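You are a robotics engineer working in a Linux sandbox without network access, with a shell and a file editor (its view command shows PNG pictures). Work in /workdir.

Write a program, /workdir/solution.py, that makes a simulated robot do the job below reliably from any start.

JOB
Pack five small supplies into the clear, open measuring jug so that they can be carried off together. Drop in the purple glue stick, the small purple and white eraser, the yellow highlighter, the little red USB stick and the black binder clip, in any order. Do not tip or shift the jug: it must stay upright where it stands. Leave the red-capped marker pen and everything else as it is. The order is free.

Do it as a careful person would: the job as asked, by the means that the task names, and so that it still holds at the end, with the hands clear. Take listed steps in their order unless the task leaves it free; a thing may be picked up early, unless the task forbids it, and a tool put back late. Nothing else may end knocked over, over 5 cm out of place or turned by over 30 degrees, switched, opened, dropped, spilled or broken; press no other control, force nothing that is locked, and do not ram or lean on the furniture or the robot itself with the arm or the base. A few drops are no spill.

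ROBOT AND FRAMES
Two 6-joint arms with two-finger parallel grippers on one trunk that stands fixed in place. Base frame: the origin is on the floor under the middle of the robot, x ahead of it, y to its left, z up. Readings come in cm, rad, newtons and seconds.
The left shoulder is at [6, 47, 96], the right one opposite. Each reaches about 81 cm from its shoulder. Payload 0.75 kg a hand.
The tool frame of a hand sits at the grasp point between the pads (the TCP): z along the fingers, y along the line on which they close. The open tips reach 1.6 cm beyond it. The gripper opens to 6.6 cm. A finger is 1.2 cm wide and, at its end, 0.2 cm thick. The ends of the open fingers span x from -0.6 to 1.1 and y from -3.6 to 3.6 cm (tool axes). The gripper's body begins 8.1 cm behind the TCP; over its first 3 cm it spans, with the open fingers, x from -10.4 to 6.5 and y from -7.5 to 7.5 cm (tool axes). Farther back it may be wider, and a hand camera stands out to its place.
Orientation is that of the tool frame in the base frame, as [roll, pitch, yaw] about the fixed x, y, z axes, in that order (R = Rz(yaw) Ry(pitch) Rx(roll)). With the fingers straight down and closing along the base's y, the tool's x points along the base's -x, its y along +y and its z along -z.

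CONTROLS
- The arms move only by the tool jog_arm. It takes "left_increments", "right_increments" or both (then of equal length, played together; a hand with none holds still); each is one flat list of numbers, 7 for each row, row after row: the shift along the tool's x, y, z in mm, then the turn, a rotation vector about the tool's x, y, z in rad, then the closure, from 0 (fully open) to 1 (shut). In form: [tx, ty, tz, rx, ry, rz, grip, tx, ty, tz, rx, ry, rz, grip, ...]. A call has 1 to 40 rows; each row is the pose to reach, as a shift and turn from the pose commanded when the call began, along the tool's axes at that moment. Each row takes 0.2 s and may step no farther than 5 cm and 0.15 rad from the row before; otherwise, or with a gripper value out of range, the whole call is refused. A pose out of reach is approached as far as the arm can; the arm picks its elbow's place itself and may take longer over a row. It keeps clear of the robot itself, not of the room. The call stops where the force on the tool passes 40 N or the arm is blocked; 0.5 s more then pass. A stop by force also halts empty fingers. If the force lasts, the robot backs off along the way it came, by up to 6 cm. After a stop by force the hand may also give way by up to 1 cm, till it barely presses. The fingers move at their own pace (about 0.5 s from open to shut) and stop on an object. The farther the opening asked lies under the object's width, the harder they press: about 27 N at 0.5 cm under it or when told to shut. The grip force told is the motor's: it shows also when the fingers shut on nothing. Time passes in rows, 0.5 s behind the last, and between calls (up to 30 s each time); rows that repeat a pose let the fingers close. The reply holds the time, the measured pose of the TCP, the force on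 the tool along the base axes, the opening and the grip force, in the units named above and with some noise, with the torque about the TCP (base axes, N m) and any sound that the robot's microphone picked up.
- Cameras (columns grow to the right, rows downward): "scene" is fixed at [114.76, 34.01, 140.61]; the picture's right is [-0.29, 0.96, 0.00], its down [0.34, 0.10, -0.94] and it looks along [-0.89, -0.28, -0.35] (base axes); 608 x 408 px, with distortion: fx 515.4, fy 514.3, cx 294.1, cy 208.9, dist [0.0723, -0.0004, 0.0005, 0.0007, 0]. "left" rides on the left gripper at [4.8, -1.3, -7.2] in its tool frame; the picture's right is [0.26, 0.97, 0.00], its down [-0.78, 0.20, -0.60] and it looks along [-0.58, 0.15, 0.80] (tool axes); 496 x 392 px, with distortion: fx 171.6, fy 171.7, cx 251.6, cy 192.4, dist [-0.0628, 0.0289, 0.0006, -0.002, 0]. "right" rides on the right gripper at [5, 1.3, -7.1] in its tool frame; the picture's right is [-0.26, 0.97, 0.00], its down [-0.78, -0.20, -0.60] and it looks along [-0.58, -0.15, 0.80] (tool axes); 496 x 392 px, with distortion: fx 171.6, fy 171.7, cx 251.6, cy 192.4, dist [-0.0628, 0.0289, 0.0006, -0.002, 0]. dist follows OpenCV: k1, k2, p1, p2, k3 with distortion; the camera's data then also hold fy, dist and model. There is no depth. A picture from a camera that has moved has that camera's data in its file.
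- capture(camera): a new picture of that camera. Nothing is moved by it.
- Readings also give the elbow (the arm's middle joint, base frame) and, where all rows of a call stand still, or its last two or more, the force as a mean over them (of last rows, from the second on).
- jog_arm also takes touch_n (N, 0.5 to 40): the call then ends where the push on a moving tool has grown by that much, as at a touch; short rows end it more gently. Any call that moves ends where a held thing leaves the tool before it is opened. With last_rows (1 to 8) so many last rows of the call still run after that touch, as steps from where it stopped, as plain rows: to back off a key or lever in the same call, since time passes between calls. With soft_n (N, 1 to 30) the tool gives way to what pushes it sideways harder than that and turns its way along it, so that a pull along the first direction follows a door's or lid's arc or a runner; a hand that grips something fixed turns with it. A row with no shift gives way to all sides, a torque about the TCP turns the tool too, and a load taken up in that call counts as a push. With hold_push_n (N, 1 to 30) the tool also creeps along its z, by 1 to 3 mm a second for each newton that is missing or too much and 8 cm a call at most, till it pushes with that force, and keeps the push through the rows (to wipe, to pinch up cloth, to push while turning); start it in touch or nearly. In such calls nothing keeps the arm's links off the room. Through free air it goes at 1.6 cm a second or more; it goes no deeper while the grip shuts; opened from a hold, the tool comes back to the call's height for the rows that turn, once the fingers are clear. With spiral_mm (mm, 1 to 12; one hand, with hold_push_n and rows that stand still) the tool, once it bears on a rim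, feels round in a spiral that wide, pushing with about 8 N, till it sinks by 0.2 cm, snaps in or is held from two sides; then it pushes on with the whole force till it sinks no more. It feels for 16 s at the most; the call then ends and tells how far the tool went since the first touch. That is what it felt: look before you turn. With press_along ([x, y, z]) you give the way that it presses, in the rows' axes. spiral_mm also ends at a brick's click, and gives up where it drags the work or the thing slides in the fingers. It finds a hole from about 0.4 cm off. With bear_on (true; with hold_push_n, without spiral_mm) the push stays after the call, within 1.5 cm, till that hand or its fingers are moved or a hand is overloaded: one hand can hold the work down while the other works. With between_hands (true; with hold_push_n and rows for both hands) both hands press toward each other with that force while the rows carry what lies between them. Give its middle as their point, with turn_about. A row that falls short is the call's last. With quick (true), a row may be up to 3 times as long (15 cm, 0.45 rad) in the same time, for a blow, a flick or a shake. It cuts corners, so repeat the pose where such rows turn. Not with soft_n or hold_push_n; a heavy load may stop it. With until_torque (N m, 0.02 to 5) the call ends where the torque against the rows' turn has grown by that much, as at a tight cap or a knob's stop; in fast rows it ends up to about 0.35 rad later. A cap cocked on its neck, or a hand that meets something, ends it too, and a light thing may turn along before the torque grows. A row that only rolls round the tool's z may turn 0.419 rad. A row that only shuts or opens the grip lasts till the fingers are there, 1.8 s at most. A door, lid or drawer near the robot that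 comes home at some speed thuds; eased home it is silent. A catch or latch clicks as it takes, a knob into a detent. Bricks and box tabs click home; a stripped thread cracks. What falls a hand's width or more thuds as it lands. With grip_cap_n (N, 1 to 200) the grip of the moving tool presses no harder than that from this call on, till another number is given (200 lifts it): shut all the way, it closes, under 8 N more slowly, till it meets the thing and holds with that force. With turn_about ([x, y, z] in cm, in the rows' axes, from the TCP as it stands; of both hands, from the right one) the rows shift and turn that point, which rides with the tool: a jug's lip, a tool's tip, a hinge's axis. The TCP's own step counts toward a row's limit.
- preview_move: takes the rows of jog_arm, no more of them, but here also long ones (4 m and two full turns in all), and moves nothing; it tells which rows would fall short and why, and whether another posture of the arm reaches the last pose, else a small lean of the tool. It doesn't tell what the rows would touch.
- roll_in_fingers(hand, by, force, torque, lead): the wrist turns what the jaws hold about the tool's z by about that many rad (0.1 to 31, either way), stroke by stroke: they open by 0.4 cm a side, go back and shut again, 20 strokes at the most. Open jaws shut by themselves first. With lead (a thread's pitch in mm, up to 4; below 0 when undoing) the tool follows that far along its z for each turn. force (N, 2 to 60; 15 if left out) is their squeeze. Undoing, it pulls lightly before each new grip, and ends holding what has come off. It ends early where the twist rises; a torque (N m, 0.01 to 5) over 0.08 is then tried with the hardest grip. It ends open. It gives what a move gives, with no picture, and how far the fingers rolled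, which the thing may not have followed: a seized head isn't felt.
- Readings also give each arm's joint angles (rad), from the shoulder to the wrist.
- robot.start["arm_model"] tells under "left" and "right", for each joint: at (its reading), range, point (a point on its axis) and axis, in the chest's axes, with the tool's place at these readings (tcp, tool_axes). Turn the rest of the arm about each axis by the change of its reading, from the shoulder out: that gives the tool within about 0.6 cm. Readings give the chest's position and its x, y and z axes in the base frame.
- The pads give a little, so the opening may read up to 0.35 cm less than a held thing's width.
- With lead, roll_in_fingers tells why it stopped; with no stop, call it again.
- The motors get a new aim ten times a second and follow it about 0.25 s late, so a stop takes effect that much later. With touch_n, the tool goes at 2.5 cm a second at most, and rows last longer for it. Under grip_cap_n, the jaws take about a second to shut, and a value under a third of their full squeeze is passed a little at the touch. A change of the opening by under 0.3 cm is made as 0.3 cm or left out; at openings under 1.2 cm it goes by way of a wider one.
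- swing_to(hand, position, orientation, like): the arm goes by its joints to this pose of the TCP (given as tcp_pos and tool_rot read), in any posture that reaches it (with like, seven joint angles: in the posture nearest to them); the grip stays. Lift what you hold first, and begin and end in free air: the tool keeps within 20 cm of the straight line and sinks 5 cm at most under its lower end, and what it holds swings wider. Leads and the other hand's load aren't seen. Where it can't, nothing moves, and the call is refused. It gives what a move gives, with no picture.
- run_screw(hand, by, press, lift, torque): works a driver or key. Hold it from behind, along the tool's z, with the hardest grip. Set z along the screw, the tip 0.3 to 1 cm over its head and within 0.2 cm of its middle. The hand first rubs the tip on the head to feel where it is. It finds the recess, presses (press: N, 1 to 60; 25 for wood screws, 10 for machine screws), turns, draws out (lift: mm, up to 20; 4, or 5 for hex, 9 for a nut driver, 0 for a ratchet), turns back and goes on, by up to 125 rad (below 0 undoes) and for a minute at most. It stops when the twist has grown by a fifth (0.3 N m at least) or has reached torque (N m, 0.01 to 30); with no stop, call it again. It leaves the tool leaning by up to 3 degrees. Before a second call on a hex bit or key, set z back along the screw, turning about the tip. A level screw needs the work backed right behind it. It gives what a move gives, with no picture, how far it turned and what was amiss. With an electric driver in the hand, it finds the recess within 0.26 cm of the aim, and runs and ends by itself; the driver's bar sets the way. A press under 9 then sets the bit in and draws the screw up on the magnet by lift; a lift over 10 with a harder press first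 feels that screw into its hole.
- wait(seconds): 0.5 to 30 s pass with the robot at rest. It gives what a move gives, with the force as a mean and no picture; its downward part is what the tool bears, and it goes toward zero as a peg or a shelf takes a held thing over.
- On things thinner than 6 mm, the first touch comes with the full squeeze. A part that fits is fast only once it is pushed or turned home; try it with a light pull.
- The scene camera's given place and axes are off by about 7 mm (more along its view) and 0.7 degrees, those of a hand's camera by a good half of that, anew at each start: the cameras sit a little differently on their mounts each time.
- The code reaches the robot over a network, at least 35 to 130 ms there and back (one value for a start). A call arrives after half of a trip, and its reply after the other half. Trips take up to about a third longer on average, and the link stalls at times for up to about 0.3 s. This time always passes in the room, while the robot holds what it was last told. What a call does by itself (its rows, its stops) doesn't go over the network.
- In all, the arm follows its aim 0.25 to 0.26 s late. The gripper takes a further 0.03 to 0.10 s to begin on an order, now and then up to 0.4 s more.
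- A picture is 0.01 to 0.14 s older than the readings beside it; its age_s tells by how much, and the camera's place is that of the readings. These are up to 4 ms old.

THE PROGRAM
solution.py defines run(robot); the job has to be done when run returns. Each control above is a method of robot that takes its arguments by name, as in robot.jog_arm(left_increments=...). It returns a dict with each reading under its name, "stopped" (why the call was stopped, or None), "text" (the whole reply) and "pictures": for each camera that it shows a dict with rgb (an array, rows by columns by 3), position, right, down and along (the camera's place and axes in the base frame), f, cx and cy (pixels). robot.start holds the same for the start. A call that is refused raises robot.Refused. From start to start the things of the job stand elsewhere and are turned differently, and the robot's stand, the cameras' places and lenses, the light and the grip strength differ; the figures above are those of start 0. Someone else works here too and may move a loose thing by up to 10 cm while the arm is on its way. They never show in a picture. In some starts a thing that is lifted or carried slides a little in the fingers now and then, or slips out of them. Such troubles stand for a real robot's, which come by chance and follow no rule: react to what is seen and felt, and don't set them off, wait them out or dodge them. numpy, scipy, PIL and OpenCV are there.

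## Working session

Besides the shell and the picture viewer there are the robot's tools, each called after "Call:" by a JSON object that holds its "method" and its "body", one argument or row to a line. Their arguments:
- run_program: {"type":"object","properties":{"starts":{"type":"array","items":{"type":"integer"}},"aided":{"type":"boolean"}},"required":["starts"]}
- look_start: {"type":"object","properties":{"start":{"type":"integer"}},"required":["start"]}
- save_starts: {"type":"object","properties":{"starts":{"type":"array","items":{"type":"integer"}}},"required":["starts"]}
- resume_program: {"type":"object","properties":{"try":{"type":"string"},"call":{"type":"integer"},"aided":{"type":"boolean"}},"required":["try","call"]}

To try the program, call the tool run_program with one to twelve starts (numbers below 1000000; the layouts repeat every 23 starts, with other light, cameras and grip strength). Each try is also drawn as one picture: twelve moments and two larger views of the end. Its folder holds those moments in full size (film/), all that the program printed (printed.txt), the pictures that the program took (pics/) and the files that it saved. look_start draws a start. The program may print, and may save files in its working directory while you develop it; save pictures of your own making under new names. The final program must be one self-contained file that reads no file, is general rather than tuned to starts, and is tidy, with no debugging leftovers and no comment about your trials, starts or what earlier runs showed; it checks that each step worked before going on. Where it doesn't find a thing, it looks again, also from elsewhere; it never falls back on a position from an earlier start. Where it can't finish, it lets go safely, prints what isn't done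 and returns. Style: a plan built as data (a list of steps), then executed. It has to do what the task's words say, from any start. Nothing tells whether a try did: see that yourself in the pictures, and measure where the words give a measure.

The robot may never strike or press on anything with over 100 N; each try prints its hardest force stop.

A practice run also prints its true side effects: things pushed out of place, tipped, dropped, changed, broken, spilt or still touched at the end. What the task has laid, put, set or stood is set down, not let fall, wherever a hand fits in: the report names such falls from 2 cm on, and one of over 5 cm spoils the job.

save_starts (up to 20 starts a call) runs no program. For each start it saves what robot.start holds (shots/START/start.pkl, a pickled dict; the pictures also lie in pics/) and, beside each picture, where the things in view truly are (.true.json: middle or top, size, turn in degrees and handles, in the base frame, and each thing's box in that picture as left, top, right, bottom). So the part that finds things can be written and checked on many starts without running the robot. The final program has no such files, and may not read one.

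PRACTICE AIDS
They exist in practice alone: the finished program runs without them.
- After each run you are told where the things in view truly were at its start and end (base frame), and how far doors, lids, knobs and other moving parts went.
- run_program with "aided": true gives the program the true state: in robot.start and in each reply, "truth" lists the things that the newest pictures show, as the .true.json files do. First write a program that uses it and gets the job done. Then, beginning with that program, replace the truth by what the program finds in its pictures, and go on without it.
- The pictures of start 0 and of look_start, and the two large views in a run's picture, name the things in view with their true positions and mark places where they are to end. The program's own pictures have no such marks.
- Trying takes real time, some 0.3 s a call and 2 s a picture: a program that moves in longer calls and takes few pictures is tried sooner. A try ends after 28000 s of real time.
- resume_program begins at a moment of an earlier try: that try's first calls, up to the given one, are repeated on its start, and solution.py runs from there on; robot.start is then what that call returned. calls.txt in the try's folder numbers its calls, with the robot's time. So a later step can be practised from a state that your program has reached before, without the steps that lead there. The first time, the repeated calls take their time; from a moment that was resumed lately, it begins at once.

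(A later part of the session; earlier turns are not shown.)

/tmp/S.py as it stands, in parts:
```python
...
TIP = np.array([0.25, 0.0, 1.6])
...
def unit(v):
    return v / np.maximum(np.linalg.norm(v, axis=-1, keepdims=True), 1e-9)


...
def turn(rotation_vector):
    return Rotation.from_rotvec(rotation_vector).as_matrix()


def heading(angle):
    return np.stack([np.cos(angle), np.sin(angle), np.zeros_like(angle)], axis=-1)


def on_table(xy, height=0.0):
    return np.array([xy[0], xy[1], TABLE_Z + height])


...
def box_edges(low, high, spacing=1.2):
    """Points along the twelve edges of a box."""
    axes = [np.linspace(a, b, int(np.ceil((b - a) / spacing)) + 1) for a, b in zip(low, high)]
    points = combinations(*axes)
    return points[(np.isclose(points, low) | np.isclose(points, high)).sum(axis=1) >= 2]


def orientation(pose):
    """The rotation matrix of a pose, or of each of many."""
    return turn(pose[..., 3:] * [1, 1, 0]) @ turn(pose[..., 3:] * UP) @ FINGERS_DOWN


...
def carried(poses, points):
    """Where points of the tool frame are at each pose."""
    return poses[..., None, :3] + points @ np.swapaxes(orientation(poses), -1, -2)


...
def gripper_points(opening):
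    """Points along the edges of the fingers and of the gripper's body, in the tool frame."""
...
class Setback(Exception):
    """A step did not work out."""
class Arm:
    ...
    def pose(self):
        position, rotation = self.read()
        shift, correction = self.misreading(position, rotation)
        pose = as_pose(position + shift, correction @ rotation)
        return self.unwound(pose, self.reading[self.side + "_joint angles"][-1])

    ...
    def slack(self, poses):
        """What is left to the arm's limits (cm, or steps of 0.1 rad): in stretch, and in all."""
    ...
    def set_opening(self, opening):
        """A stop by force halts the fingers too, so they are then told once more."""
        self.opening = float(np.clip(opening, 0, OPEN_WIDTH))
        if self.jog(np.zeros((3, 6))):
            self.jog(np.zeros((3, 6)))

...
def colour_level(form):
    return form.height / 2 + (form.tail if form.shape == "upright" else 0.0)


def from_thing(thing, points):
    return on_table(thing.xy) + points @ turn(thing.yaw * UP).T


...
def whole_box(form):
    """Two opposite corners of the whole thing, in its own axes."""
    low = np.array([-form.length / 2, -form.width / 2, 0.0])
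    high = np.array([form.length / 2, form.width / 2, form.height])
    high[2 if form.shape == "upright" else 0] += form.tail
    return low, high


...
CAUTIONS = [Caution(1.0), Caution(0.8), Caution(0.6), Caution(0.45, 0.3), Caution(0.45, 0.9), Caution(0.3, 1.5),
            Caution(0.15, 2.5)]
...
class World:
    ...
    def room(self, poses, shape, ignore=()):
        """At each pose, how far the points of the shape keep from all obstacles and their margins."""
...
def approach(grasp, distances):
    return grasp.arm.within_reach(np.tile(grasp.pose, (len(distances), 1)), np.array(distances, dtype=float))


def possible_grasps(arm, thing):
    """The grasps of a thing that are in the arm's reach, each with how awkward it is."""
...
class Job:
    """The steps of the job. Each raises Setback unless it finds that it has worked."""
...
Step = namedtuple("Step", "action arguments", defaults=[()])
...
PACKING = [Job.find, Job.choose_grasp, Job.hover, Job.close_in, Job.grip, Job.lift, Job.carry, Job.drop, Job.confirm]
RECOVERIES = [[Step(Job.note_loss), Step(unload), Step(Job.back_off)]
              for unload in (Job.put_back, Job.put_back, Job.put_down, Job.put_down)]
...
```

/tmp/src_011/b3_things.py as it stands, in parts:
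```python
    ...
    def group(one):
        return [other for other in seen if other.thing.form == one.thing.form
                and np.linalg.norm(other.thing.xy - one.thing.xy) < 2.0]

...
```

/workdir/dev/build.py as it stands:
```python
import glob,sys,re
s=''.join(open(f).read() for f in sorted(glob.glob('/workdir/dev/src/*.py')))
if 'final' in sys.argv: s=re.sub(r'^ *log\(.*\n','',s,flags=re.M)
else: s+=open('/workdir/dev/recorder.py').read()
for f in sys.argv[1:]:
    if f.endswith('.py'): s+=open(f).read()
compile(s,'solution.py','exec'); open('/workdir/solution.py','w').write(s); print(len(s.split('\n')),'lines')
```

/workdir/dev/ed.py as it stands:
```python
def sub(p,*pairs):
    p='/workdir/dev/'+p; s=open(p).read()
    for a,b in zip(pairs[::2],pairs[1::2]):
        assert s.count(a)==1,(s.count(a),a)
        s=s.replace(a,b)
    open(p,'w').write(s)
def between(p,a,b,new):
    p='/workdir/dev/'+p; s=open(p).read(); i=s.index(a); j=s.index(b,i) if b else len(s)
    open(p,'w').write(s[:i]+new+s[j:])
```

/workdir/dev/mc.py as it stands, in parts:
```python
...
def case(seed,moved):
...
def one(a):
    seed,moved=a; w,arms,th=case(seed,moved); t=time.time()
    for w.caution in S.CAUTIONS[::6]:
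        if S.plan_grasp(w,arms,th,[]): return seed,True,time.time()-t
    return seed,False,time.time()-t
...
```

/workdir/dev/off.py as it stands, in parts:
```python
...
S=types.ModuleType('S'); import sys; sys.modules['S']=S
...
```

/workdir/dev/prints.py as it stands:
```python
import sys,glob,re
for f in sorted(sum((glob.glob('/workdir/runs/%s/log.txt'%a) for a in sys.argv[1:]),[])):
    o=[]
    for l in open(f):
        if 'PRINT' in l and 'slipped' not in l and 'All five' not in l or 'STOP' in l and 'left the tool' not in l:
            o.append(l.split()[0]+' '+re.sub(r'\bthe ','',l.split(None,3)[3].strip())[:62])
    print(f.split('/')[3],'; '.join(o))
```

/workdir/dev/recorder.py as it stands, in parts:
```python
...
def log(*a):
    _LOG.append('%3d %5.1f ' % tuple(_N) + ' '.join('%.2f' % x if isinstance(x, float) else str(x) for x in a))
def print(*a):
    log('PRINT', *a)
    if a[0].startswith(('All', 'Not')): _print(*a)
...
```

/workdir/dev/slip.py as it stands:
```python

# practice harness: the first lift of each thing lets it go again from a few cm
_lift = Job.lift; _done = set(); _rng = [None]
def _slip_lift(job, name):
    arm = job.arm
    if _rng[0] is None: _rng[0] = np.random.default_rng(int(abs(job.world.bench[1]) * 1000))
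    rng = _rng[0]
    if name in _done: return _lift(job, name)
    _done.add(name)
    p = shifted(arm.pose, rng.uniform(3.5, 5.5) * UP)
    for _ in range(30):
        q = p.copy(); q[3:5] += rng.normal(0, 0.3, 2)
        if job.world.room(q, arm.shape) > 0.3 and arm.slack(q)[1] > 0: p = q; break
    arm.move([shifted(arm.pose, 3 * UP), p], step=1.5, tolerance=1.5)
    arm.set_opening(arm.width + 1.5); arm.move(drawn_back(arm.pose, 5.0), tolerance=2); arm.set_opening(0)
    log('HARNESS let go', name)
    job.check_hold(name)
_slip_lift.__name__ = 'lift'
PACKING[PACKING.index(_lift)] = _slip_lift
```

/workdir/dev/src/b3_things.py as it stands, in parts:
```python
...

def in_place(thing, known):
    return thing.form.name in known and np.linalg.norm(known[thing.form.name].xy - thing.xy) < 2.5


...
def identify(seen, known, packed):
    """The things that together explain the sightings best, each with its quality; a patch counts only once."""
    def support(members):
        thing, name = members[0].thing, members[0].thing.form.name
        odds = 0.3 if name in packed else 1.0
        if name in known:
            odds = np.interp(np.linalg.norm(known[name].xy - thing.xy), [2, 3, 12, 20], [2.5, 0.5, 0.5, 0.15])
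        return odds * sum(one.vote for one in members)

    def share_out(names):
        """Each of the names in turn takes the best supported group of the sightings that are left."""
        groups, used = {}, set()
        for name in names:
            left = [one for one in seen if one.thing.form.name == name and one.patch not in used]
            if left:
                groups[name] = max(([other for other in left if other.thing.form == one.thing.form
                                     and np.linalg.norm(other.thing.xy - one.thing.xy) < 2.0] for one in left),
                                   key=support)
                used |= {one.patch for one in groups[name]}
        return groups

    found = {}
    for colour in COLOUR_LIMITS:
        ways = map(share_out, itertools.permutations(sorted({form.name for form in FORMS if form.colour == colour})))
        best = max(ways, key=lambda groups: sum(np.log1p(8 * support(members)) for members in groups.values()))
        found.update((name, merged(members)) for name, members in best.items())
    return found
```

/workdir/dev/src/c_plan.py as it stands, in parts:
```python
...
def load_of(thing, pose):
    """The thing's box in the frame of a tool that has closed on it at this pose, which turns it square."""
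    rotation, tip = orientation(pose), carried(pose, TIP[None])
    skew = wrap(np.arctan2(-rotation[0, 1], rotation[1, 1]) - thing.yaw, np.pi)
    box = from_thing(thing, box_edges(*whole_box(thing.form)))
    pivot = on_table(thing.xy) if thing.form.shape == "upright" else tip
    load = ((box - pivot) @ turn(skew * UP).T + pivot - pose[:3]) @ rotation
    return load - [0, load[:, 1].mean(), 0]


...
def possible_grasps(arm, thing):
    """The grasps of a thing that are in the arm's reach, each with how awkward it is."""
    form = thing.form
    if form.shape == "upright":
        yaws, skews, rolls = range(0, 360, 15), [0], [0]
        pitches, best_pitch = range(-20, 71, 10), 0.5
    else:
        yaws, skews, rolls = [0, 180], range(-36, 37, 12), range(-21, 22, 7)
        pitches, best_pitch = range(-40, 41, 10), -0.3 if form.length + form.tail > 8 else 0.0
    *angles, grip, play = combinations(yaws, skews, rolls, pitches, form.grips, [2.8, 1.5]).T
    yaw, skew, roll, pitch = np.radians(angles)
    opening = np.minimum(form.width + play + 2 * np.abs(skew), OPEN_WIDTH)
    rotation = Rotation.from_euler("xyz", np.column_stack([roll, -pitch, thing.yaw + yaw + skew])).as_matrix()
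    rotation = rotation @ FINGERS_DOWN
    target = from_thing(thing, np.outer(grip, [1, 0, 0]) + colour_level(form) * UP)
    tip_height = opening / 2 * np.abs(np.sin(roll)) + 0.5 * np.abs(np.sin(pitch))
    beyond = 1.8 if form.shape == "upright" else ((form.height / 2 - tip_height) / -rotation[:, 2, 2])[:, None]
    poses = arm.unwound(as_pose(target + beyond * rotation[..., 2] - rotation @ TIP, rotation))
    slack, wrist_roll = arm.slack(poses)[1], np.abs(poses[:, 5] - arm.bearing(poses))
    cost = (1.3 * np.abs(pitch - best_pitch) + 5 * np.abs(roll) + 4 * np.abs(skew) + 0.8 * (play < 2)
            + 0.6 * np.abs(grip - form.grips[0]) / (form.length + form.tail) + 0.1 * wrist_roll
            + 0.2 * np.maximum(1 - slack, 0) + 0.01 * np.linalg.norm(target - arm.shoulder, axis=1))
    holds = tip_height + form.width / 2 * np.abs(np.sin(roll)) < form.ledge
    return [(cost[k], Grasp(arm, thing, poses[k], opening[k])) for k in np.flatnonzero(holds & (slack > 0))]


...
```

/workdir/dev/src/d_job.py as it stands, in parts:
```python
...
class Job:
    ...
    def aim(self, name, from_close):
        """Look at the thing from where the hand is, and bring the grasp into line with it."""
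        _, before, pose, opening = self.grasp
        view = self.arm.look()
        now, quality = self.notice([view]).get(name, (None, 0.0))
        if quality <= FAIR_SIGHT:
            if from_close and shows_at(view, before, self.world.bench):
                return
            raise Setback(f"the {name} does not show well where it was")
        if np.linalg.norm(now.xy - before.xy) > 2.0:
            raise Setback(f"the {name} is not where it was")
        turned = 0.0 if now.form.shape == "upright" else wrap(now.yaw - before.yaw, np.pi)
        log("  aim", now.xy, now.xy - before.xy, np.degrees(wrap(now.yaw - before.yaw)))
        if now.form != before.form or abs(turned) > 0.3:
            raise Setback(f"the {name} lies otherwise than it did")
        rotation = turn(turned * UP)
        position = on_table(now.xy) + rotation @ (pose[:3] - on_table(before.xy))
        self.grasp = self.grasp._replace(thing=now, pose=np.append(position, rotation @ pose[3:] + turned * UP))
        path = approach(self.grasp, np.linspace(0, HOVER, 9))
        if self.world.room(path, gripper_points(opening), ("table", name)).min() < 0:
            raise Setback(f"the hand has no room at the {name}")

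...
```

```bash
cd /workdir/dev; cat > t17.py <<'E'
import sys,numpy as np
from mc import *
from collections import Counter
for s in map(int,sys.argv[2:]):
    w,arms,th=case(s,int(sys.argv[1])); w.caution=S.CAUTIONS[-1]; print(s,'jug',w.jug,np.degrees(w.handles),'thing',th.xy,'bench',w.bench)
    for arm in arms:
        C=Counter(); best=[]
        for c,g in S.possible_grasps(arm,th):
            sh=S.gripper_points(g.opening); ig=('table',th.form.name); r=w.room(g.pose,sh,ig)
            if r<-0.6: C['far']+=1; continue
            p=S.approach(g,np.linspace(0,16,9)); rp=w.room(p,sh,ig)
            why='room' if r<.1 else 'path' if rp.min()<.1 else 'slack' if arm.slack(p)[1].min()<-.5 else 'drop'
            C[why]+=1
            if why!='room': best.append((why,np.degrees(g.pose[3:]).round(),rp,arm.slack(p)[1].min().round(1)))
        print(' ',arm.side,C)
        for b in best[::max(1,len(best)//4)]: print('    ',*b)
E
python t17.py 1 72 139 125
```

```text
72 jug [37.7  1. ] [115.6 121.6 127.6] thing [47.7 -3. ] bench [30. 58.]
  left Counter({'room': 18, 'far': 8})
  right Counter({'far': 31, 'room': 26, 'path': 3})
     path [50.  5. 96.] [ 0.3  1.3  2.2  3.2  2.2  0.6 -0.5 -0.7 -0.8] 3.2
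     path [60.  7. 96.] [ 0.4  1.4  2.3  2.3  0.6 -0.5 -0.7 -0.9 -0.9] 2.0
     path [60.  7. 96.] [ 0.9  1.8  2.7  2.3  0.6 -0.5 -0.7 -0.9 -0.9] 2.0
139 jug [39.8 -7.2] [-36. -30. -24.] thing [55.  -5.7] bench [30. 53.]
  left Counter()
  right Counter({'far': 36, 'room': 2})
125 jug [41.8  2. ] [120.6 126.6 132.6] thing [47.9  0.5] bench [30. 63.]
  left Counter({'far': 270, 'room': 207})
  right Counter({'far': 479, 'room': 329})
```

```bash
cd /workdir/dev; python - <<'E'
from ed import *
between('src/c_plan.py','''    rotation, tip = orientation(pose), carried(pose, TIP[None])''','''    return load - [0''','''    rotation, pivot = orientation(pose), carried(pose, TIP[None])
    closing = rotation[:, 1]
    if thing.form.shape == "upright":
        pivot = on_table(thing.xy, colour_level(thing.form))
        thing = thing._replace(yaw=np.arctan2(-closing[0], closing[1]))
    across = heading(thing.yaw + np.pi / 2)
    axis = np.cross(across * np.sign(across @ closing), closing)
    box = from_thing(thing, box_edges(*whole_box(thing.form)))
    load = ((box - pivot) @ turn(unit(axis) * np.arcsin(np.linalg.norm(axis))).T + pivot - pose[:3]) @ rotation
''')
sub('src/c_plan.py','range(0, 360, 15), [0], [0]','range(0, 360, 15), [0], range(-20, 21, 10)')
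E
python t17.py 1 72 139 | cut -c1-150
cat > slip2.py <<'E'

# practice harness: trouble between lift and drop, once for each thing
_drop = Job.drop; _pb = Job.put_back; _done = set(); _rng = [None]; _block = [0]
def _bad_drop(job, name):
    arm = job.arm
    if _rng[0] is None: _rng[0] = np.random.default_rng(int(abs(job.world.bench[1]) * 1000))
    rng = _rng[0]
    if name in _done: return _drop(job, name)
    _done.add(name); kind = rng.choice(['mouth', 'back', 'down', 'inside'])
    log('HARNESS', kind, name)
    if kind in ('mouth', 'inside'):
        move = arm.move; n = [0]
        def bad(*a, **k):
            move(*a, **k); n[0] += 1
            if n[0] == (1 if kind == 'mouth' else 3):
                del arm.move
                if kind == 'mouth': arm.set_opening(arm.width + 1.5); arm.set_opening(0)
                raise Setback('slipped (harness)')
        arm.move = bad
        return _drop(job, name)
    _block[0] = 2 * (kind == 'down')
    raise Setback('slipped (harness)')
def _bad_back(job):
    if _block[0]:
        _block[0] -= 1; raise Setback('slipped (harness)')
    _pb(job)
PACKING[PACKING.index(_drop)] = _bad_drop
for _r in RECOVERIES[:2]: _r[1] = Step(_bad_back)
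E
python build.py slip2.py
```

```text
72 jug [37.7  1. ] [115.6 121.6 127.6] thing [47.7 -3. ] bench [30. 58.]
  left Counter({'room': 106, 'far': 46})
  right Counter({'far': 170, 'room': 168, 'path': 26, 'drop': 16})
     drop [35. -2. 57.] [0.2 0.6 1.3 2.  2.7 3.6 3.  2.3 2. ] 2.1
     path [51. 15. 91.] [ 0.5 -0.2 -0.8 -1.2 -1.3 -1.4 -1.5 -2.4 -2.6] 0.5
     drop [ 53.  -4. 102.] [0.2 1.  1.9 2.9 2.9 2.5 2.5 2.5 2.6] 3.4
     drop [ 36.   0. 121.] [0.4 1.1 1.8 2.6 3.5 3.7 3.2 3.1 3.1] 1.8
     drop [ 18. -13. 173.] [0.4 0.7 1.3 1.9 2.3 2.8 3.9 5.4 7.2] 0.5
139 jug [39.8 -7.2] [-36. -30. -24.] thing [55.  -5.7] bench [30. 53.]
  left Counter({'drop': 2})
     drop [-55. -28. -52.] [1.1 1.4 2.2 3.4 4.6 5.2 5.9 6.6 7.5] -0.1
     drop [-55. -28. -52.] [1.1 1.4 2.2 3.4 4.9 5.8 6.5 7.2 8. ] -0.1
  right Counter({'far': 182, 'room': 6})
1480 lines
```

Call:
{"method": "run_program", "body": {
  "starts": [55,56,57,69],
  "aided": true
}}

```text
start 55: the program ran to its end; ended at 567 s after 369 calls; force stops 0; side effects: none; picture: runs/014_start55/film.png
truly, at the start (base frame, cm): glue stick middle [34.5, 12.1, 89.8], turned -137.0 degrees; measuring jug middle [41.7, -1.1, 92.2], turned -167.0 degrees; eraser middle [42.8, 21.5, 85.6], turned -95.0 degrees; highlighter middle [48.8, -16.7, 85.8], turned 69.0 degrees; usb stick middle [32.3, -20.4, 85.4], turned -126.0 degrees; binder clip middle [51.5, -28.7, 85.8], turned 32.0 degrees; marker pen middle [44.0, 27.0, 85.9], turned 0.0 degrees
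truly, at the end (base frame, cm): glue stick middle [44.3, -0.8, 89.2], turned -24.0 degrees; measuring jug middle [41.7, -1.1, 92.2], turned -167.0 degrees; highlighter middle [42.4, -0.5, 90.1], turned 83.0 degrees; marker pen middle [44.0, 27.0, 85.9], turned 0.0 degrees
truly, parts that move: pen case lid turns from 0 (shut) to 100 (open) degrees: -0 at the start, -0 to -0 on the way, -0 at the end; pen case lid turns from 0 (shut) to 100 (open) degrees: -0 at the start, -0 to -0 on the way, -0 at the end; pen case lid turns from 0 (shut) to 100 (open) degrees: -0 at the start, -0 to -0 on the way, -0 at the end; pen button slides from 0 (shut) to 5 (open) mm: -0 at the start, -0 to -0 on the way, -0 at the end; main switch turns from 0 (shut) to 90 (open) degrees: 90 at the start, 90 to 90 on the way, 90 at the end
All five supplies are in the jug.
setbacks 10 cpu 65

start 56: the program ran to its end; ended at 408 s after 267 calls; force stops 0; side effects: none; picture: runs/014_start56/film.png
truly, at the start (base frame, cm): glue stick middle [54.2, 17.4, 89.8], turned 115.0 degrees; measuring jug middle [36.7, -9.4, 92.2], turned -3.0 degrees; eraser middle [34.4, 9.2, 85.6], turned -19.0 degrees; highlighter middle [49.8, -33.1, 85.8], turned 52.0 degrees; usb stick middle [51.1, -22.5, 85.4], turned 72.0 degrees; binder clip middle [34.7, -40.2, 85.8], turned -169.0 degrees; marker pen middle [44.0, 22.0, 85.9], turned 0.0 degrees
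truly, at the end (base frame, cm): glue stick middle [34.1, -9.3, 91.6], turned 53.0 degrees; measuring jug middle [36.7, -9.4, 92.2], turned -3.0 degrees; eraser middle [37.9, -11.4, 88.5], turned 168.0 degrees; highlighter middle [35.6, -9.4, 90.0], turned -133.0 degrees; binder clip middle [35.1, -11.5, 92.5], turned -34.0 degrees; marker pen middle [44.0, 22.0, 85.9], turned 0.0 degrees
truly, parts that move: pen case lid turns from 0 (shut) to 100 (open) degrees: -0 at the start, -0 to -0 on the way, -0 at the end; pen case lid turns from 0 (shut) to 100 (open) degrees: -0 at the start, -0 to -0 on the way, -0 at the end; pen case lid turns from 0 (shut) to 100 (open) degrees: -0 at the start, -0 to -0 on the way, -0 at the end; pen button slides from 0 (shut) to 5 (open) mm: -0 at the start, -0 to -0 on the way, -0 at the end; main switch turns from 0 (shut) to 90 (open) degrees: 90 at the start, 90 to 90 on the way, 90 at the end; top drawer unit drawer slides from 0 (shut) to 455 (open) mm: 0 at the start, 0 to 0 on the way, 0 at the end
All five supplies are in the jug.
setbacks 8 cpu 24

start 57: the program ran to its end; ended at 473 s after 308 calls; force stops 0; side effects: none; picture: runs/014_start57/film.png
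truly, at the start (base frame, cm): glue stick middle [59.0, 19.9, 89.8], turned 39.0 degrees; measuring jug middle [51.6, -3.6, 92.2], turned -178.0 degrees; eraser middle [45.5, 7.4, 85.6], turned 173.0 degrees; highlighter middle [57.0, -17.4, 85.8], turned 114.0 degrees; usb stick middle [39.8, -14.7, 85.4], turned 118.0 degrees; binder clip middle [49.7, -34.9, 85.8], turned -141.0 degrees; marker pen middle [49.0, 22.0, 85.9], turned 0.0 degrees
truly, at the end (base frame, cm): glue stick middle [51.7, -3.4, 91.7], turned 60.0 degrees; measuring jug middle [51.6, -3.6, 92.2], turned -178.0 degrees; highlighter middle [53.1, -3.2, 90.0], turned -132.0 degrees; marker pen middle [49.0, 22.0, 85.9], turned 0.0 degrees
truly, parts that move: pen case lid turns from 0 (shut) to 100 (open) degrees: -0 at the start, -0 to -0 on the way, -0 at the end; pen case lid turns from 0 (shut) to 100 (open) degrees: -0 at the start, -0 to -0 on the way, -0 at the end; pen case lid turns from 0 (shut) to 100 (open) degrees: -0 at the start, -0 to -0 on the way, -0 at the end; pen button slides from 0 (shut) to 5 (open) mm: -0 at the start, -0 to -0 on the way, -0 at the end; emergency stop slides from 0 (shut) to 8 (open) mm: 0 at the start, 0 to 0 on the way, 0 at the end; main switch turns from 0 (shut) to 90 (open) degrees: 90 at the start, 90 to 90 on the way, 90 at the end; top drawer unit drawer slides from 0 (shut) to 455 (open) mm: 0 at the start, 0 to 0 on the way, 0 at the end
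All five supplies are in the jug.
setbacks 9 cpu 25

start 69: the program ran to its end; ended at 491 s after 325 calls; force stops 0; side effects: none; picture: runs/014_start69/film.png
truly, at the start (base frame, cm): glue stick middle [52.4, 4.6, 89.8], turned -77.0 degrees; measuring jug middle [37.0, 2.2, 92.2], turned 82.0 degrees; eraser middle [35.3, 15.9, 85.6], turned -24.0 degrees; highlighter middle [49.6, -26.7, 85.8], turned 139.0 degrees; usb stick middle [33.3, -14.5, 85.4], turned -41.0 degrees; binder clip middle [39.0, -35.0, 85.8], turned 177.0 degrees; marker pen middle [44.0, 27.0, 85.9], turned 0.0 degrees
truly, at the end (base frame, cm): glue stick middle [36.7, -0.4, 91.6], turned -82.0 degrees; measuring jug middle [37.0, 2.2, 92.2], turned 82.0 degrees; eraser middle [35.9, 3.0, 88.5], turned -95.0 degrees; highlighter middle [37.0, 1.0, 89.9], turned 60.0 degrees; binder clip middle [34.8, -0.2, 92.8], turned -45.0 degrees; marker pen middle [44.0, 27.0, 85.9], turned 0.0 degrees
truly, parts that move: pen case lid turns from 0 (shut) to 100 (open) degrees: -0 at the start, -0 to -0 on the way, -0 at the end; pen case lid turns from 0 (shut) to 100 (open) degrees: -0 at the start, -0 to -0 on the way, -0 at the end; pen case lid turns from 0 (shut) to 100 (open) degrees: -0 at the start, -0 to -0 on the way, -0 at the end; pen button slides from 0 (shut) to 5 (open) mm: -0 at the start, -0 to -0 on the way, -0 at the end; top drawer unit drawer slides from 0 (shut) to 455 (open) mm: 0 at the start, 0 to 0 on the way, 0 at the end; main switch turns from 0 (shut) to 90 (open) degrees: 90 at the start, 90 to 90 on the way, 90 at the end
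All five supplies are in the jug.
setbacks 6 cpu 26
```

```bash
cd /workdir/dev; python prints.py '014*'; grep -h HARNESS ../runs/014*/log.txt | awk '{printf "%s:%s %s, ",$1,$4,$5}'
```

```text
014_start55 56 choose_grasp: no hand can get at highlighter; 83 choose_grasp: no hand can get at highlighter; 116 hover: hand has no room at highlighter
014_start56 149 grip: fingers did not get eraser
014_start57 
014_start69 197 grip: fingers did not get USB stick
45:down highlighter, 132:inside glue, 183:mouth eraser, 202:mouth USB, 223:inside binder, 44:inside highlighter, 100:down glue, 170:mouth eraser, 190:mouth USB, 208:back binder, 46:mouth highlighter, 64:inside glue, 121:inside eraser, 178:down USB, 222:down binder, 42:back highlighter, 92:inside glue, 148:inside eraser, 216:back USB, 265:back binder, 
```

```bash
cd /workdir/dev; python -c "
from mc import *
print([one((s,1)) for s in (72,139)])"; awk '$1>=140 && $1<=170' ../runs/014_start56/log.txt | cut -c1-120; echo; awk '$1>=185 && $1<=214' ../runs/014_start69/log.txt | cut -c1-120; echo;  awk '$1>=198 && $1<=210' ../runs/013_start48/log.txt | cut -c1-120; python closing.py '014*'
```

```text
[(72, True, 1.5706937313079834), (139, True, 0.2543203830718994)]
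142 227.2     saw era2(33.5,9.1)0.84
142 227.2   aim [33.5   9.09] [0.28 0.03] -0.86
145 230.5     saw era2(33.5,9.3)0.82
145 230.5   aim [33.5   9.26] [-0.    0.18] -0.48
146 232.1       truth eraser [36.7  3.2 85.6 -6.   0. ]
147 234.3   touch -0.35 [2.5, -4.5, 9.9] False
149 236.4   grip [-0.08  0.08 -0.37] [ 0.18  0.23 -0.14] 0.00 2.70
149 236.4 PRINT grip: the fingers did not get the eraser
155 243.6     saw era2(35.8,2.8)0.57 mar7(48.5,21.3)0.92
155 243.6 eraser left [35.45  3.22 87.16] [-13.98   0.81  -3.33] 5.00 (1.0, 0.0)
158 248.1     saw era2(35.7,3.0)0.68
158 248.1   aim [35.72  2.95] [-0.06  0.14] -0.07
161 251.4     saw era2(35.8,3.2)0.64 mar7(39.3,21.9)0.19 bin9(36.6,4.6)0.12
161 251.4   aim [35.8   3.16] [0.08 0.21] 0.28
163 255.1   touch -0.35 [2.3, -0.5, 10.0] False
165 257.2       truth eraser [36.7  3.3 85.6 -6.   1. ]
165 257.2   grip [-0.09  0.02 -0.36] [ 0.13  0.15 -0.13] 2.18 3.90
166 258.8       truth eraser [36.2  5.1 89.2 -5.   2. ]
167 259.7       truth eraser [36.8  4.9 91.3 -4.   1. ]
168 264.0       truth eraser [ 39.1  -1.7 108.7 -64.   33. ]
169 265.0       truth eraser [ 39.   -1.9 106.3 -64.   30. ]
170 265.0 jug [34.86 -9.7 ] [0.54] [34.86 -9.7 ] [0.54]
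170 265.0   fused [34.86 -9.7 ]
170 265.0 HARNESS mouth eraser

187 279.7 jug [36.44  0.2 ] [0.51] [36.44  0.2 ] [0.51]
187 279.7   fused [36.54  0.2 ]
187 279.7   in jug eraser 673
187 279.7     saw USB6(32.5,-14.2)0.11
187 279.7     saw 
187 279.7 USB stick right [ 33.54 -15.    86.59] [ 12.47  15.64 -38.56] 4.70 (1.0, 0.0)
191 288.6     saw USB5(32.6,-13.9)0.51 bin9(29.4,-5.4)0.09
191 288.6   aim [ 32.62 -13.91] [ 0.55 -0.08] -1.94
192 290.9       truth usb stick [ 33.8 -14.1  85.4 -41.    0. ]
193 290.9       truth usb stick [ 34.3 -13.6  85.5 -39.    0. ]
193 290.9     saw USB5(32.8,-13.9)0.63
193 290.9   aim [ 32.75 -13.9 ] [0.13 0.01] 0.41
194 292.6       truth usb stick [ 38.8  -9.4  85.4 -21.    0. ]
195 294.8   touch 0.11 [1.8, -3.9, 18.3] False
197 296.8   grip [-0.01  0.06  0.12] [ 0.08  0.12 -0.02] 0.00 1.70
197 296.8 PRINT grip: the fingers did not get the USB stick
203 306.6     saw USB5(38.0,-9.0)0.66 bin8(38.6,-32.4)0.39
203 306.6 USB stick right [ 39.41 -10.07  87.09] [ 26.08  16.26 133.85] 5.54 (1.0, 0.0)
206 314.3     saw USB5(37.9,-8.8)0.78
206 314.3   aim [37.93 -8.85] [-0.03  0.2 ] -3.36
208 316.8     saw USB5(37.9,-8.9)0.82
208 316.8   aim [37.94 -8.86] [ 0.01 -0.01] 0.46
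210 320.6   touch 0.19 [3.9, -4.6, 16.9] False
212 322.7       truth usb stick [ 38.4  -8.5  85.5 -52.    3. ]
212 322.7   grip [0.   0.02 0.19] [ 0.29  0.14 -0.59] 1.67 5.50
213 324.3       truth usb stick [ 39.2 -11.3  88.5 -51.    1. ]
214 325.2       truth usb stick [ 39.9 -11.4  90.6 -52.    3. ]

199 305.3 jug [40.22  3.7 ] [0.58] [40.22  3.7 ] [0.58]
199 305.3   fused [40.32  3.7 ]
199 305.3   in jug USB stick 112
199 305.3     saw bin8(61.9,8.9)0.09
199 305.3     saw 
199 305.3 binder clip right [ 35.51 -24.39  86.6 ] [  0.    -0.   -16.31] 6.00 1.00
202 310.4     saw bin8(35.0,-24.3)0.78
202 310.4   aim [ 34.95 -24.32] [-0.02 -0.09] 2.94
204 313.6       truth binder clip [ 34.  -25.1  85.8  75.    0. ]
205 313.6       truth binder clip [ 34.6 -26.4  85.8  68.    0. ]
205 313.6     saw bin8(35.4,-25.4)0.73
205 313.6   aim [ 35.42 -25.38] [ 0.47 -1.06] -3.08
206 315.3       truth binder clip [ 36.1 -30.4  85.8  52.    0. ]
207 317.5       truth binder clip [ 36.2 -30.3  85.8  52.    2. ]
207 317.5   touch 0.42 [1.6, 2.8, 30.7] False
208 318.2       truth binder clip [ 35.9 -30.6  85.8  52.    0. ]
209 319.8   grip [-0.28 -0.3   0.54] [-0.71  1.25  0.  ] 0.00 -4.80
209 319.8 PRINT grip: the fingers did not get the binder clip
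cmd_up rise Fz_touch Fz_before |F|before |F|after side dz lean roll stop
[]
0.5 4 [ 0.41  0.    7.38  4.35 15.47 10.35  0.03  0.01 34.51  5.48  0.  ] max rise 0.02 side 0.09
0.7 6 [ 0.6  -0.01 10.88  3.15  9.18  8.33  0.07  0.   29.25  5.11  0.  ] max rise 0.00 side 0.23
1 12 [ 0.86  0.01 15.51  2.95 10.49  7.8   0.15 -0.03 18.74  2.21  0.  ] max rise 0.02 side 0.38
9 7 [ 1.23  0.03 22.14 -3.13  5.04  4.75  0.05  0.02  7.95  1.7   0.  ] max rise 0.10 side 0.10
```

```bash
cd /workdir/dev; grep -H "STOP.*left the tool" ../runs/0*/log.txt | sed 's/.*runs.//; s/log.txt//' | cut -c1-70; python - <<'E'
import glob,re,numpy as np
from collections import defaultdict
D=defaultdict(list)
for f in sorted(glob.glob('/workdir/runs/01[1-4]*/log.txt')):
    for l in open(f):
        m=re.match(r' *(\d+) +[\d.]+ (\w[\w ]*) (left|right) \[',l)
        if m: name,k=m[2],0
        if '  aim [' in l:
            d=np.array(re.findall(r'\[([^\]]*)\]',l)[1].split(),float); D[name,k].append(np.linalg.norm(d)); k+=1
for k in sorted(D): print(k,len(D[k]),np.round(np.sort(D[k])[-9:],2))
E
```

```text
009_start2/: 55  78.1 STOP stopped in row 3 (right hand): the held thi
009_start9/: 43  64.4 STOP stopped in row 6 (right hand): the held thi
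011_start27/: 88 138.2 STOP stopped in row 5 (left hand): the held thi
011_start28/: 41  63.1 STOP stopped in row 5 (right hand): the held th
011_start31/: 41  63.0 STOP stopped in row 5 (right hand): the held th
013_start46/:114 179.1 STOP stopped in row 6 (left hand): the held thi
013_start51/:246 363.4 STOP stopped in row 1 (right hand): the held th
('USB stick', 0) 47 [0.67 0.72 0.83 0.84 0.84 0.93 1.21 1.35 1.66]
('USB stick', 1) 43 [0.12 0.13 0.13 0.14 0.14 0.16 0.17 0.17 0.18]
('binder clip', 0) 51 [0.37 0.39 0.4  0.41 0.48 0.62 0.67 0.74 0.89]
('binder clip', 1) 45 [0.21 0.25 0.28 0.3  0.31 0.37 0.4  0.42 1.16]
('eraser', 0) 44 [0.76 0.81 0.82 0.82 0.86 0.94 1.   1.05 1.1 ]
('eraser', 1) 44 [0.25 0.26 0.28 0.29 0.3  0.31 0.31 0.33 0.62]
('glue stick', 0) 46 [0.64 0.65 0.7  0.79 0.88 0.9  1.78 1.87 1.99]
('glue stick', 1) 43 [0.23 0.24 0.24 0.24 0.25 0.25 0.26 0.26 0.28]
('highlighter', 0) 54 [0.45 0.46 0.49 0.49 0.51 0.53 0.56 0.57 0.7 ]
('highlighter', 1) 47 [0.18 0.22 0.22 0.22 0.23 0.25 0.28 0.34 1.74]
```

```bash
cd /workdir/dev; python - <<'E'
from ed import *
sub('src/d_job.py','if np.linalg.norm(now.xy - before.xy) > 2.0:','if apart(now, before) > (0.9 if from_close else 2.0):')
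sub('src/b3_things.py','''def in_place(thing, known):
    return thing.form.name in known and np.linalg.norm(known[thing.form.name].xy - thing.xy) < 2.5
''','''def apart(thing, other):
    return np.linalg.norm(thing.xy - other.xy)


def in_place(thing, known):
    return thing.form.name in known and apart(known[thing.form.name], thing) < 2.5
''','np.interp(np.linalg.norm(known[name].xy - thing.xy), [2','np.interp(apart(known[name], thing), [2',
'each with its quality; a patch counts only once."""','each with its quality."""')
between('src/b3_things.py','    def share_out(names):','    found = {}\n    for colour','''    def group(one, among):
        return [other for other in among if other.thing.form == one.thing.form and apart(other.thing, one.thing) < 2]

    def share_out(names):
        """Each name in turn takes the best group of the sightings that are left; a patch or a place counts once."""
        groups, left = {}, seen
        for name in names:
            groups[name] = max((group(one, left) for one in left if one.thing.form.name == name),
                               key=support, default=[])
            left = [one for one in left if not any(one.patch == taken.patch or apart(one.thing, taken.thing) < 1.2
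                                                   for taken in groups[name])]
        return {name: members for name, members in groups.items() if members}

''')
E
python build.py slip.py
```

```text
1476 lines
```

Call:
{"method": "run_program", "body": {
  "starts": [52,70,71,72,73,74,76,77],
  "aided": true
}}

```text
start 52: the program ran to its end; ended at 802 s after 555 calls; force stops 0; side effects: eraser on the floor; eraser was dropped, not set down; picture: runs/015_start52/film.png
truly, at the start (base frame, cm): glue stick middle [56.3, 25.7, 89.8], turned -166.0 degrees; measuring jug middle [45.5, 6.8, 92.2], turned -126.0 degrees; eraser middle [31.5, 21.8, 85.6], turned 94.0 degrees; highlighter middle [43.3, -12.3, 85.8], turned -120.0 degrees; usb stick middle [34.8, -14.7, 85.4], turned 49.0 degrees; binder clip middle [49.3, -30.3, 85.8], turned -10.0 degrees; marker pen middle [44.0, 27.0, 85.9], turned 0.0 degrees
truly, at the end (base frame, cm): glue stick middle [46.7, 8.1, 88.7], turned -164.0 degrees; measuring jug middle [45.6, 6.8, 92.2], turned -126.0 degrees; eraser middle [20.2, 26.3, 0.6], turned -154.0 degrees; highlighter middle [45.7, 6.6, 90.2], turned -38.0 degrees; binder clip middle [46.4, 10.2, 90.3], turned -38.0 degrees; marker pen middle [43.6, 26.1, 85.8], turned -3.0 degrees
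truly, parts that move: pen case lid turns from 0 (shut) to 100 (open) degrees: -0 at the start, -0 to -0 on the way, -0 at the end; pen case lid turns from 0 (shut) to 100 (open) degrees: -0 at the start, -0 to -0 on the way, -0 at the end; pen case lid turns from 0 (shut) to 100 (open) degrees: -0 at the start, -0 to -0 on the way, -0 at the end; main switch turns from 0 (shut) to 90 (open) degrees: 90 at the start, 90 to 90 on the way, 90 at the end; kitchen scale tare button slides from 0 (shut) to 2 (open) mm: -0 at the start, -0 to -0 on the way, -0 at the end; top drawer unit drawer slides from 0 (shut) to 455 (open) mm: 0 at the start, 0 to 0 on the way, 0 at the end; emergency stop slides from 0 (shut) to 8 (open) mm: 0 at the start, 0 to 0 on the way, 0 at the end
Not done: still to pack: eraser
setbacks 16 cpu 65

start 70: the program ran to its end; ended at 782 s after 551 calls; force stops 0; side effects: eraser on the floor; picture: runs/015_start70/film.png
truly, at the start (base frame, cm): glue stick middle [54.0, 20.9, 89.8], turned -159.0 degrees; measuring jug middle [41.0, -0.2, 92.2], turned -72.0 degrees; eraser middle [34.3, 24.5, 85.6], turned -83.0 degrees; highlighter middle [47.8, -30.7, 85.8], turned -61.0 degrees; usb stick middle [33.3, -24.2, 85.4], turned 129.0 degrees; binder clip middle [39.3, -22.6, 85.8], turned 177.0 degrees; marker pen middle [44.0, 27.0, 85.9], turned 0.0 degrees
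truly, at the end (base frame, cm): glue stick middle [39.0, 1.0, 91.6], turned -165.0 degrees; measuring jug middle [41.0, -0.2, 92.2], turned -72.0 degrees; highlighter middle [40.5, 1.5, 90.0], turned 60.0 degrees; binder clip middle [42.6, 1.5, 89.7], turned -19.0 degrees; marker pen middle [44.0, 27.0, 85.9], turned 0.0 degrees
truly, parts that move: pen case lid turns from 0 (shut) to 100 (open) degrees: -0 at the start, -0 to -0 on the way, -0 at the end; pen case lid turns from 0 (shut) to 100 (open) degrees: -0 at the start, -0 to -0 on the way, -0 at the end; pen case lid turns from 0 (shut) to 100 (open) degrees: -0 at the start, -0 to -0 on the way, -0 at the end; pen button slides from 0 (shut) to 5 (open) mm: -0 at the start, -0 to -0 on the way, -0 at the end; emergency stop slides from 0 (shut) to 8 (open) mm: 0 at the start, 0 to 0 on the way, 0 at the end; main switch turns from 0 (shut) to 90 (open) degrees: 90 at the start, 90 to 90 on the way, 90 at the end
Not done: still to pack: eraser
setbacks 16 cpu 67

start 71: the program ran to its end; ended at 444 s after 281 calls; force stops 0; side effects: none; picture: runs/015_start71/film.png
truly, at the start (base frame, cm): glue stick middle [53.9, 25.2, 89.8], turned 132.0 degrees; measuring jug middle [39.2, 3.9, 92.2], turned 176.0 degrees; eraser middle [35.8, 18.0, 85.6], turned -48.0 degrees; highlighter middle [50.6, -22.3, 85.8], turned 54.0 degrees; usb stick middle [39.6, -17.3, 85.4], turned 29.0 degrees; binder clip middle [33.7, -24.3, 85.8], turned 75.0 degrees; marker pen middle [44.0, 32.0, 85.9], turned 0.0 degrees
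truly, at the end (base frame, cm): glue stick middle [39.2, 2.8, 89.5], turned -175.0 degrees; measuring jug middle [39.2, 3.9, 92.2], turned 176.0 degrees; highlighter middle [41.9, 3.3, 90.2], turned -123.0 degrees; binder clip middle [42.5, 6.1, 88.7], turned 130.0 degrees; marker pen middle [44.0, 32.0, 85.9], turned 0.0 degrees
truly, parts that move: pen case lid turns from 0 (shut) to 100 (open) degrees: -0 at the start, -0 to -0 on the way, -0 at the end; pen case lid turns from 0 (shut) to 100 (open) degrees: -0 at the start, -0 to -0 on the way, -0 at the end; pen case lid turns from 0 (shut) to 100 (open) degrees: -0 at the start, -0 to -0 on the way, -0 at the end; emergency stop slides from 0 (shut) to 8 (open) mm: 0 at the start, 0 to 0 on the way, 0 at the end; pen case lid turns from 0 (shut) to 100 (open) degrees: -0 at the start, -0 to -0 on the way, -0 at the end; main switch turns from 0 (shut) to 90 (open) degrees: 90 at the start, 90 to 90 on the way, 90 at the end
All five supplies are in the jug.
setbacks 6 cpu 26

start 72: the program ran to its end; ended at 455 s after 307 calls; force stops 0; side effects: none; picture: runs/015_start72/film.png
truly, at the start (base frame, cm): glue stick middle [56.1, 9.4, 89.8], turned -129.0 degrees; measuring jug middle [45.3, -5.4, 92.2], turned 3.0 degrees; eraser middle [55.0, 16.3, 85.6], turned 74.0 degrees; highlighter middle [58.7, -16.0, 85.8], turned -86.0 degrees; usb stick middle [40.2, -18.2, 85.4], turned 97.0 degrees; binder clip middle [41.7, -31.5, 85.8], turned 121.0 degrees; marker pen middle [49.0, 22.0, 85.9], turned 0.0 degrees
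truly, at the end (base frame, cm): glue stick middle [43.0, -4.7, 89.1], turned 60.0 degrees; measuring jug middle [45.2, -5.5, 92.2], turned 3.0 degrees; eraser middle [43.0, -8.0, 89.4], turned 162.0 degrees; highlighter middle [44.6, -5.8, 90.1], turned 51.0 degrees; binder clip middle [41.8, -3.9, 90.7], turned -22.0 degrees; marker pen middle [49.0, 22.0, 85.9], turned 0.0 degrees
truly, parts that move: pen case lid turns from 0 (shut) to 100 (open) degrees: -0 at the start, -0 to -0 on the way, -0 at the end; pen button slides from 0 (shut) to 5 (open) mm: -0 at the start, -0 to -0 on the way, -0 at the end; emergency stop slides from 0 (shut) to 8 (open) mm: 0 at the start, 0 to 0 on the way, 0 at the end; pen case lid turns from 0 (shut) to 100 (open) degrees: -0 at the start, -0 to -0 on the way, -0 at the end; pen case lid turns from 0 (shut) to 100 (open) degrees: -0 at the start, -0 to -0 on the way, -0 at the end; pen case lid turns from 0 (shut) to 100 (open) degrees: -0 at the start, -0 to -0 on the way, -0 at the end
All five supplies are in the jug.
setbacks 5 cpu 29

start 73: the program ran to its end; ended at 415 s after 280 calls; force stops 0; side effects: none; picture: runs/015_start73/film.png
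truly, at the start (base frame, cm): glue stick middle [43.7, 17.8, 89.8], turned 83.0 degrees; measuring jug middle [42.1, -1.4, 92.2], turned -4.0 degrees; eraser middle [44.2, 11.9, 85.6], turned 97.0 degrees; highlighter middle [48.8, -27.2, 85.8], turned 95.0 degrees; usb stick middle [38.3, -15.7, 85.4], turned 42.0 degrees; binder clip middle [40.4, -22.8, 85.8], turned -15.0 degrees; marker pen middle [44.0, 27.0, 85.9], turned 0.0 degrees
truly, at the end (base frame, cm): glue stick middle [40.4, -1.1, 88.7], turned 46.0 degrees; measuring jug middle [42.0, -1.4, 92.2], turned -4.0 degrees; eraser middle [37.6, -1.5, 88.1], turned -85.0 degrees; highlighter middle [42.1, -2.0, 90.3], turned -122.0 degrees; usb stick middle [39.4, -1.4, 90.3], turned -91.0 degrees; binder clip middle [38.0, -0.8, 90.5], turned -141.0 degrees; marker pen middle [44.0, 27.0, 85.9], turned 0.0 degrees
truly, parts that move: pen case lid turns from 0 (shut) to 100 (open) degrees: -0 at the start, -0 to -0 on the way, -0 at the end; pen case lid turns from 0 (shut) to 100 (open) degrees: -0 at the start, -0 to -0 on the way, -0 at the end; pen case lid turns from 0 (shut) to 100 (open) degrees: -0 at the start, -0 to -0 on the way, -0 at the end; emergency stop slides from 0 (shut) to 8 (open) mm: 0 at the start, 0 to 0 on the way, 0 at the end; top drawer unit drawer slides from 0 (shut) to 455 (open) mm: 0 at the start, 0 to 0 on the way, 0 at the end; pen button slides from 0 (shut) to 5 (open) mm: -0 at the start, -0 to -0 on the way, -0 at the end; main switch turns from 0 (shut) to 90 (open) degrees: 90 at the start, 90 to 90 on the way, 90 at the end
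All five supplies are in the jug.
setbacks 5 cpu 25

start 74: the program ran to its end; ended at 410 s after 270 calls; force stops 0; side effects: none; picture: runs/015_start74/film.png
truly, at the start (base frame, cm): glue stick middle [55.1, 15.3, 89.8], turned -168.0 degrees; measuring jug middle [41.0, 3.1, 92.2], turned 164.0 degrees; eraser middle [38.9, 16.5, 85.6], turned 135.0 degrees; highlighter middle [48.6, -10.4, 85.8], turned 162.0 degrees; usb stick middle [38.1, -12.7, 85.4], turned 171.0 degrees; binder clip middle [52.3, -23.4, 85.8], turned 85.0 degrees; marker pen middle [44.0, 32.0, 85.9], turned 0.0 degrees
truly, at the end (base frame, cm): glue stick middle [42.2, 1.8, 91.7], turned 36.0 degrees; measuring jug middle [41.0, 3.1, 92.2], turned 164.0 degrees; highlighter middle [42.4, 3.0, 90.0], turned 45.0 degrees; usb stick middle [40.4, 5.7, 88.7], turned 38.0 degrees; binder clip middle [40.3, 3.1, 92.9], turned -65.0 degrees; marker pen middle [44.0, 32.0, 85.9], turned 0.0 degrees
truly, parts that move: pen case lid turns from 0 (shut) to 100 (open) degrees: -0 at the start, -0 to -0 on the way, -0 at the end; pen case lid turns from 0 (shut) to 100 (open) degrees: -0 at the start, -0 to -0 on the way, -0 at the end; pen case lid turns from 0 (shut) to 100 (open) degrees: -0 at the start, -0 to -0 on the way, -0 at the end; pen button slides from 0 (shut) to 5 (open) mm: -0 at the start, -0 to -0 on the way, -0 at the end; main switch turns from 0 (shut) to 90 (open) degrees: 90 at the start, 90 to 90 on the way, 90 at the end
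All five supplies are in the jug.
setbacks 5 cpu 25

start 76: the program ran to its end; ended at 462 s after 312 calls; force stops 0; side effects: none; picture: runs/015_start76/film.png
truly, at the start (base frame, cm): glue stick middle [54.5, 3.8, 89.8], turned -113.0 degrees; measuring jug middle [41.0, -7.9, 92.2], turned 2.0 degrees; eraser middle [33.3, 4.5, 85.6], turned -121.0 degrees; highlighter middle [52.4, -37.4, 85.8], turned -59.0 degrees; usb stick middle [46.1, -24.2, 85.4], turned 135.0 degrees; binder clip middle [37.7, -25.6, 85.8], turned -25.0 degrees; marker pen middle [44.0, 22.0, 85.9], turned 0.0 degrees
truly, at the end (base frame, cm): glue stick middle [38.6, -7.5, 91.4], turned -175.0 degrees; measuring jug middle [40.9, -8.0, 92.2], turned 2.0 degrees; highlighter middle [40.1, -8.4, 90.0], turned -142.0 degrees; binder clip middle [40.1, -11.1, 89.7], turned 90.0 degrees; marker pen middle [44.0, 22.0, 85.9], turned 0.0 degrees
truly, parts that move: pen case lid turns from 0 (shut) to 100 (open) degrees: -0 at the start, -0 to -0 on the way, -0 at the end; pen case lid turns from 0 (shut) to 100 (open) degrees: -0 at the start, -0 to -0 on the way, -0 at the end; pen case lid turns from 0 (shut) to 100 (open) degrees: -0 at the start, -0 to -0 on the way, -0 at the end; pen button slides from 0 (shut) to 5 (open) mm: -0 at the start, -0 to -0 on the way, -0 at the end; top drawer unit drawer slides from 0 (shut) to 455 (open) mm: 0 at the start, 0 to 0 on the way, 0 at the end; emergency stop slides from 0 (shut) to 8 (open) mm: 0 at the start, 0 to 0 on the way, 0 at the end; main switch turns from 0 (shut) to 90 (open) degrees: 90 at the start, 90 to 90 on the way, 90 at the end
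All five supplies are in the jug.
setbacks 6 cpu 31

start 77: the program ran to its end; ended at 440 s after 287 calls; force stops 0; side effects: none; picture: runs/015_start77/film.png
truly, at the start (base frame, cm): glue stick middle [53.0, 14.2, 89.8], turned 152.0 degrees; measuring jug middle [39.6, 1.6, 92.2], turned -118.0 degrees; eraser middle [33.3, 20.3, 85.6], turned -99.0 degrees; highlighter middle [43.3, -23.7, 85.8], turned -35.0 degrees; usb stick middle [41.3, -13.0, 85.4], turned 179.0 degrees; binder clip middle [40.6, -34.3, 85.8], turned 166.0 degrees; marker pen middle [44.0, 32.0, 85.9], turned 0.0 degrees
truly, at the end (base frame, cm): glue stick middle [40.0, 1.9, 91.3], turned 83.0 degrees; measuring jug middle [39.6, 1.6, 92.2], turned -118.0 degrees; highlighter middle [40.6, 3.3, 89.7], turned -116.0 degrees; binder clip middle [39.1, 4.7, 89.6], turned -180.0 degrees; marker pen middle [44.0, 32.0, 85.9], turned 0.0 degrees
truly, parts that move: pen case lid turns from 0 (shut) to 100 (open) degrees: -0 at the start, -0 to -0 on the way, -0 at the end; pen case lid turns from 0 (shut) to 100 (open) degrees: -0 at the start, -0 to -0 on the way, -0 at the end; pen case lid turns from 0 (shut) to 100 (open) degrees: -0 at the start, -0 to -0 on the way, -0 at the end; pen button slides from 0 (shut) to 5 (open) mm: -0 at the start, -0 to -0 on the way, -0 at the end; emergency stop slides from 0 (shut) to 8 (open) mm: 0 at the start, 0 to 0 on the way, 0 at the end; main switch turns from 0 (shut) to 90 (open) degrees: 90 at the start, 90 to 90 on the way, 90 at the end
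All five supplies are in the jug.
setbacks 6 cpu 26
```

```bash
cd /workdir/dev; python prints.py '015*' | cut -c1-900
```

```text
015_start52 164 find: eraser is not to be seen on table; 192 find: eraser is not to be seen on table; 220 find: eraser is not to be seen on table; 358 find: eraser is not to be seen on table; 386 find: eraser is not to be seen on table; 414 find: eraser is not to be seen on table; 442 find: eraser is not to be seen on table; 470 find: eraser is not to be seen on table; 498 find: eraser is not to be seen on table; 526 find: eraser is not to be seen on table; 554 find: eraser is not to be seen on table; 555 Not done: still to pack: eraser
015_start70 160 find: eraser is not to be seen on table; 188 find: eraser is not to be seen on table; 216 find: eraser is not to be seen on table; 354 find: eraser is not to be seen on table; 382 find: eraser is not to be seen on table; 410 find: eraser is not to be seen on table; 438 find: eraser is not to be seen on table; 466 find: eraser is not to be seen on table; 494 find: eraser is not to be seen on table; 522 find: eraser is not to be seen on table; 550 find: eraser is not to be seen on table; 551 Not done: still to pack: eraser
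015_start71 122 hover: eraser is not where it was
015_start72 
015_start73 
015_start74 
015_start76 165 hover: USB stick lies otherwise than it did
015_start77 123 close_in: eraser is not where it was
```

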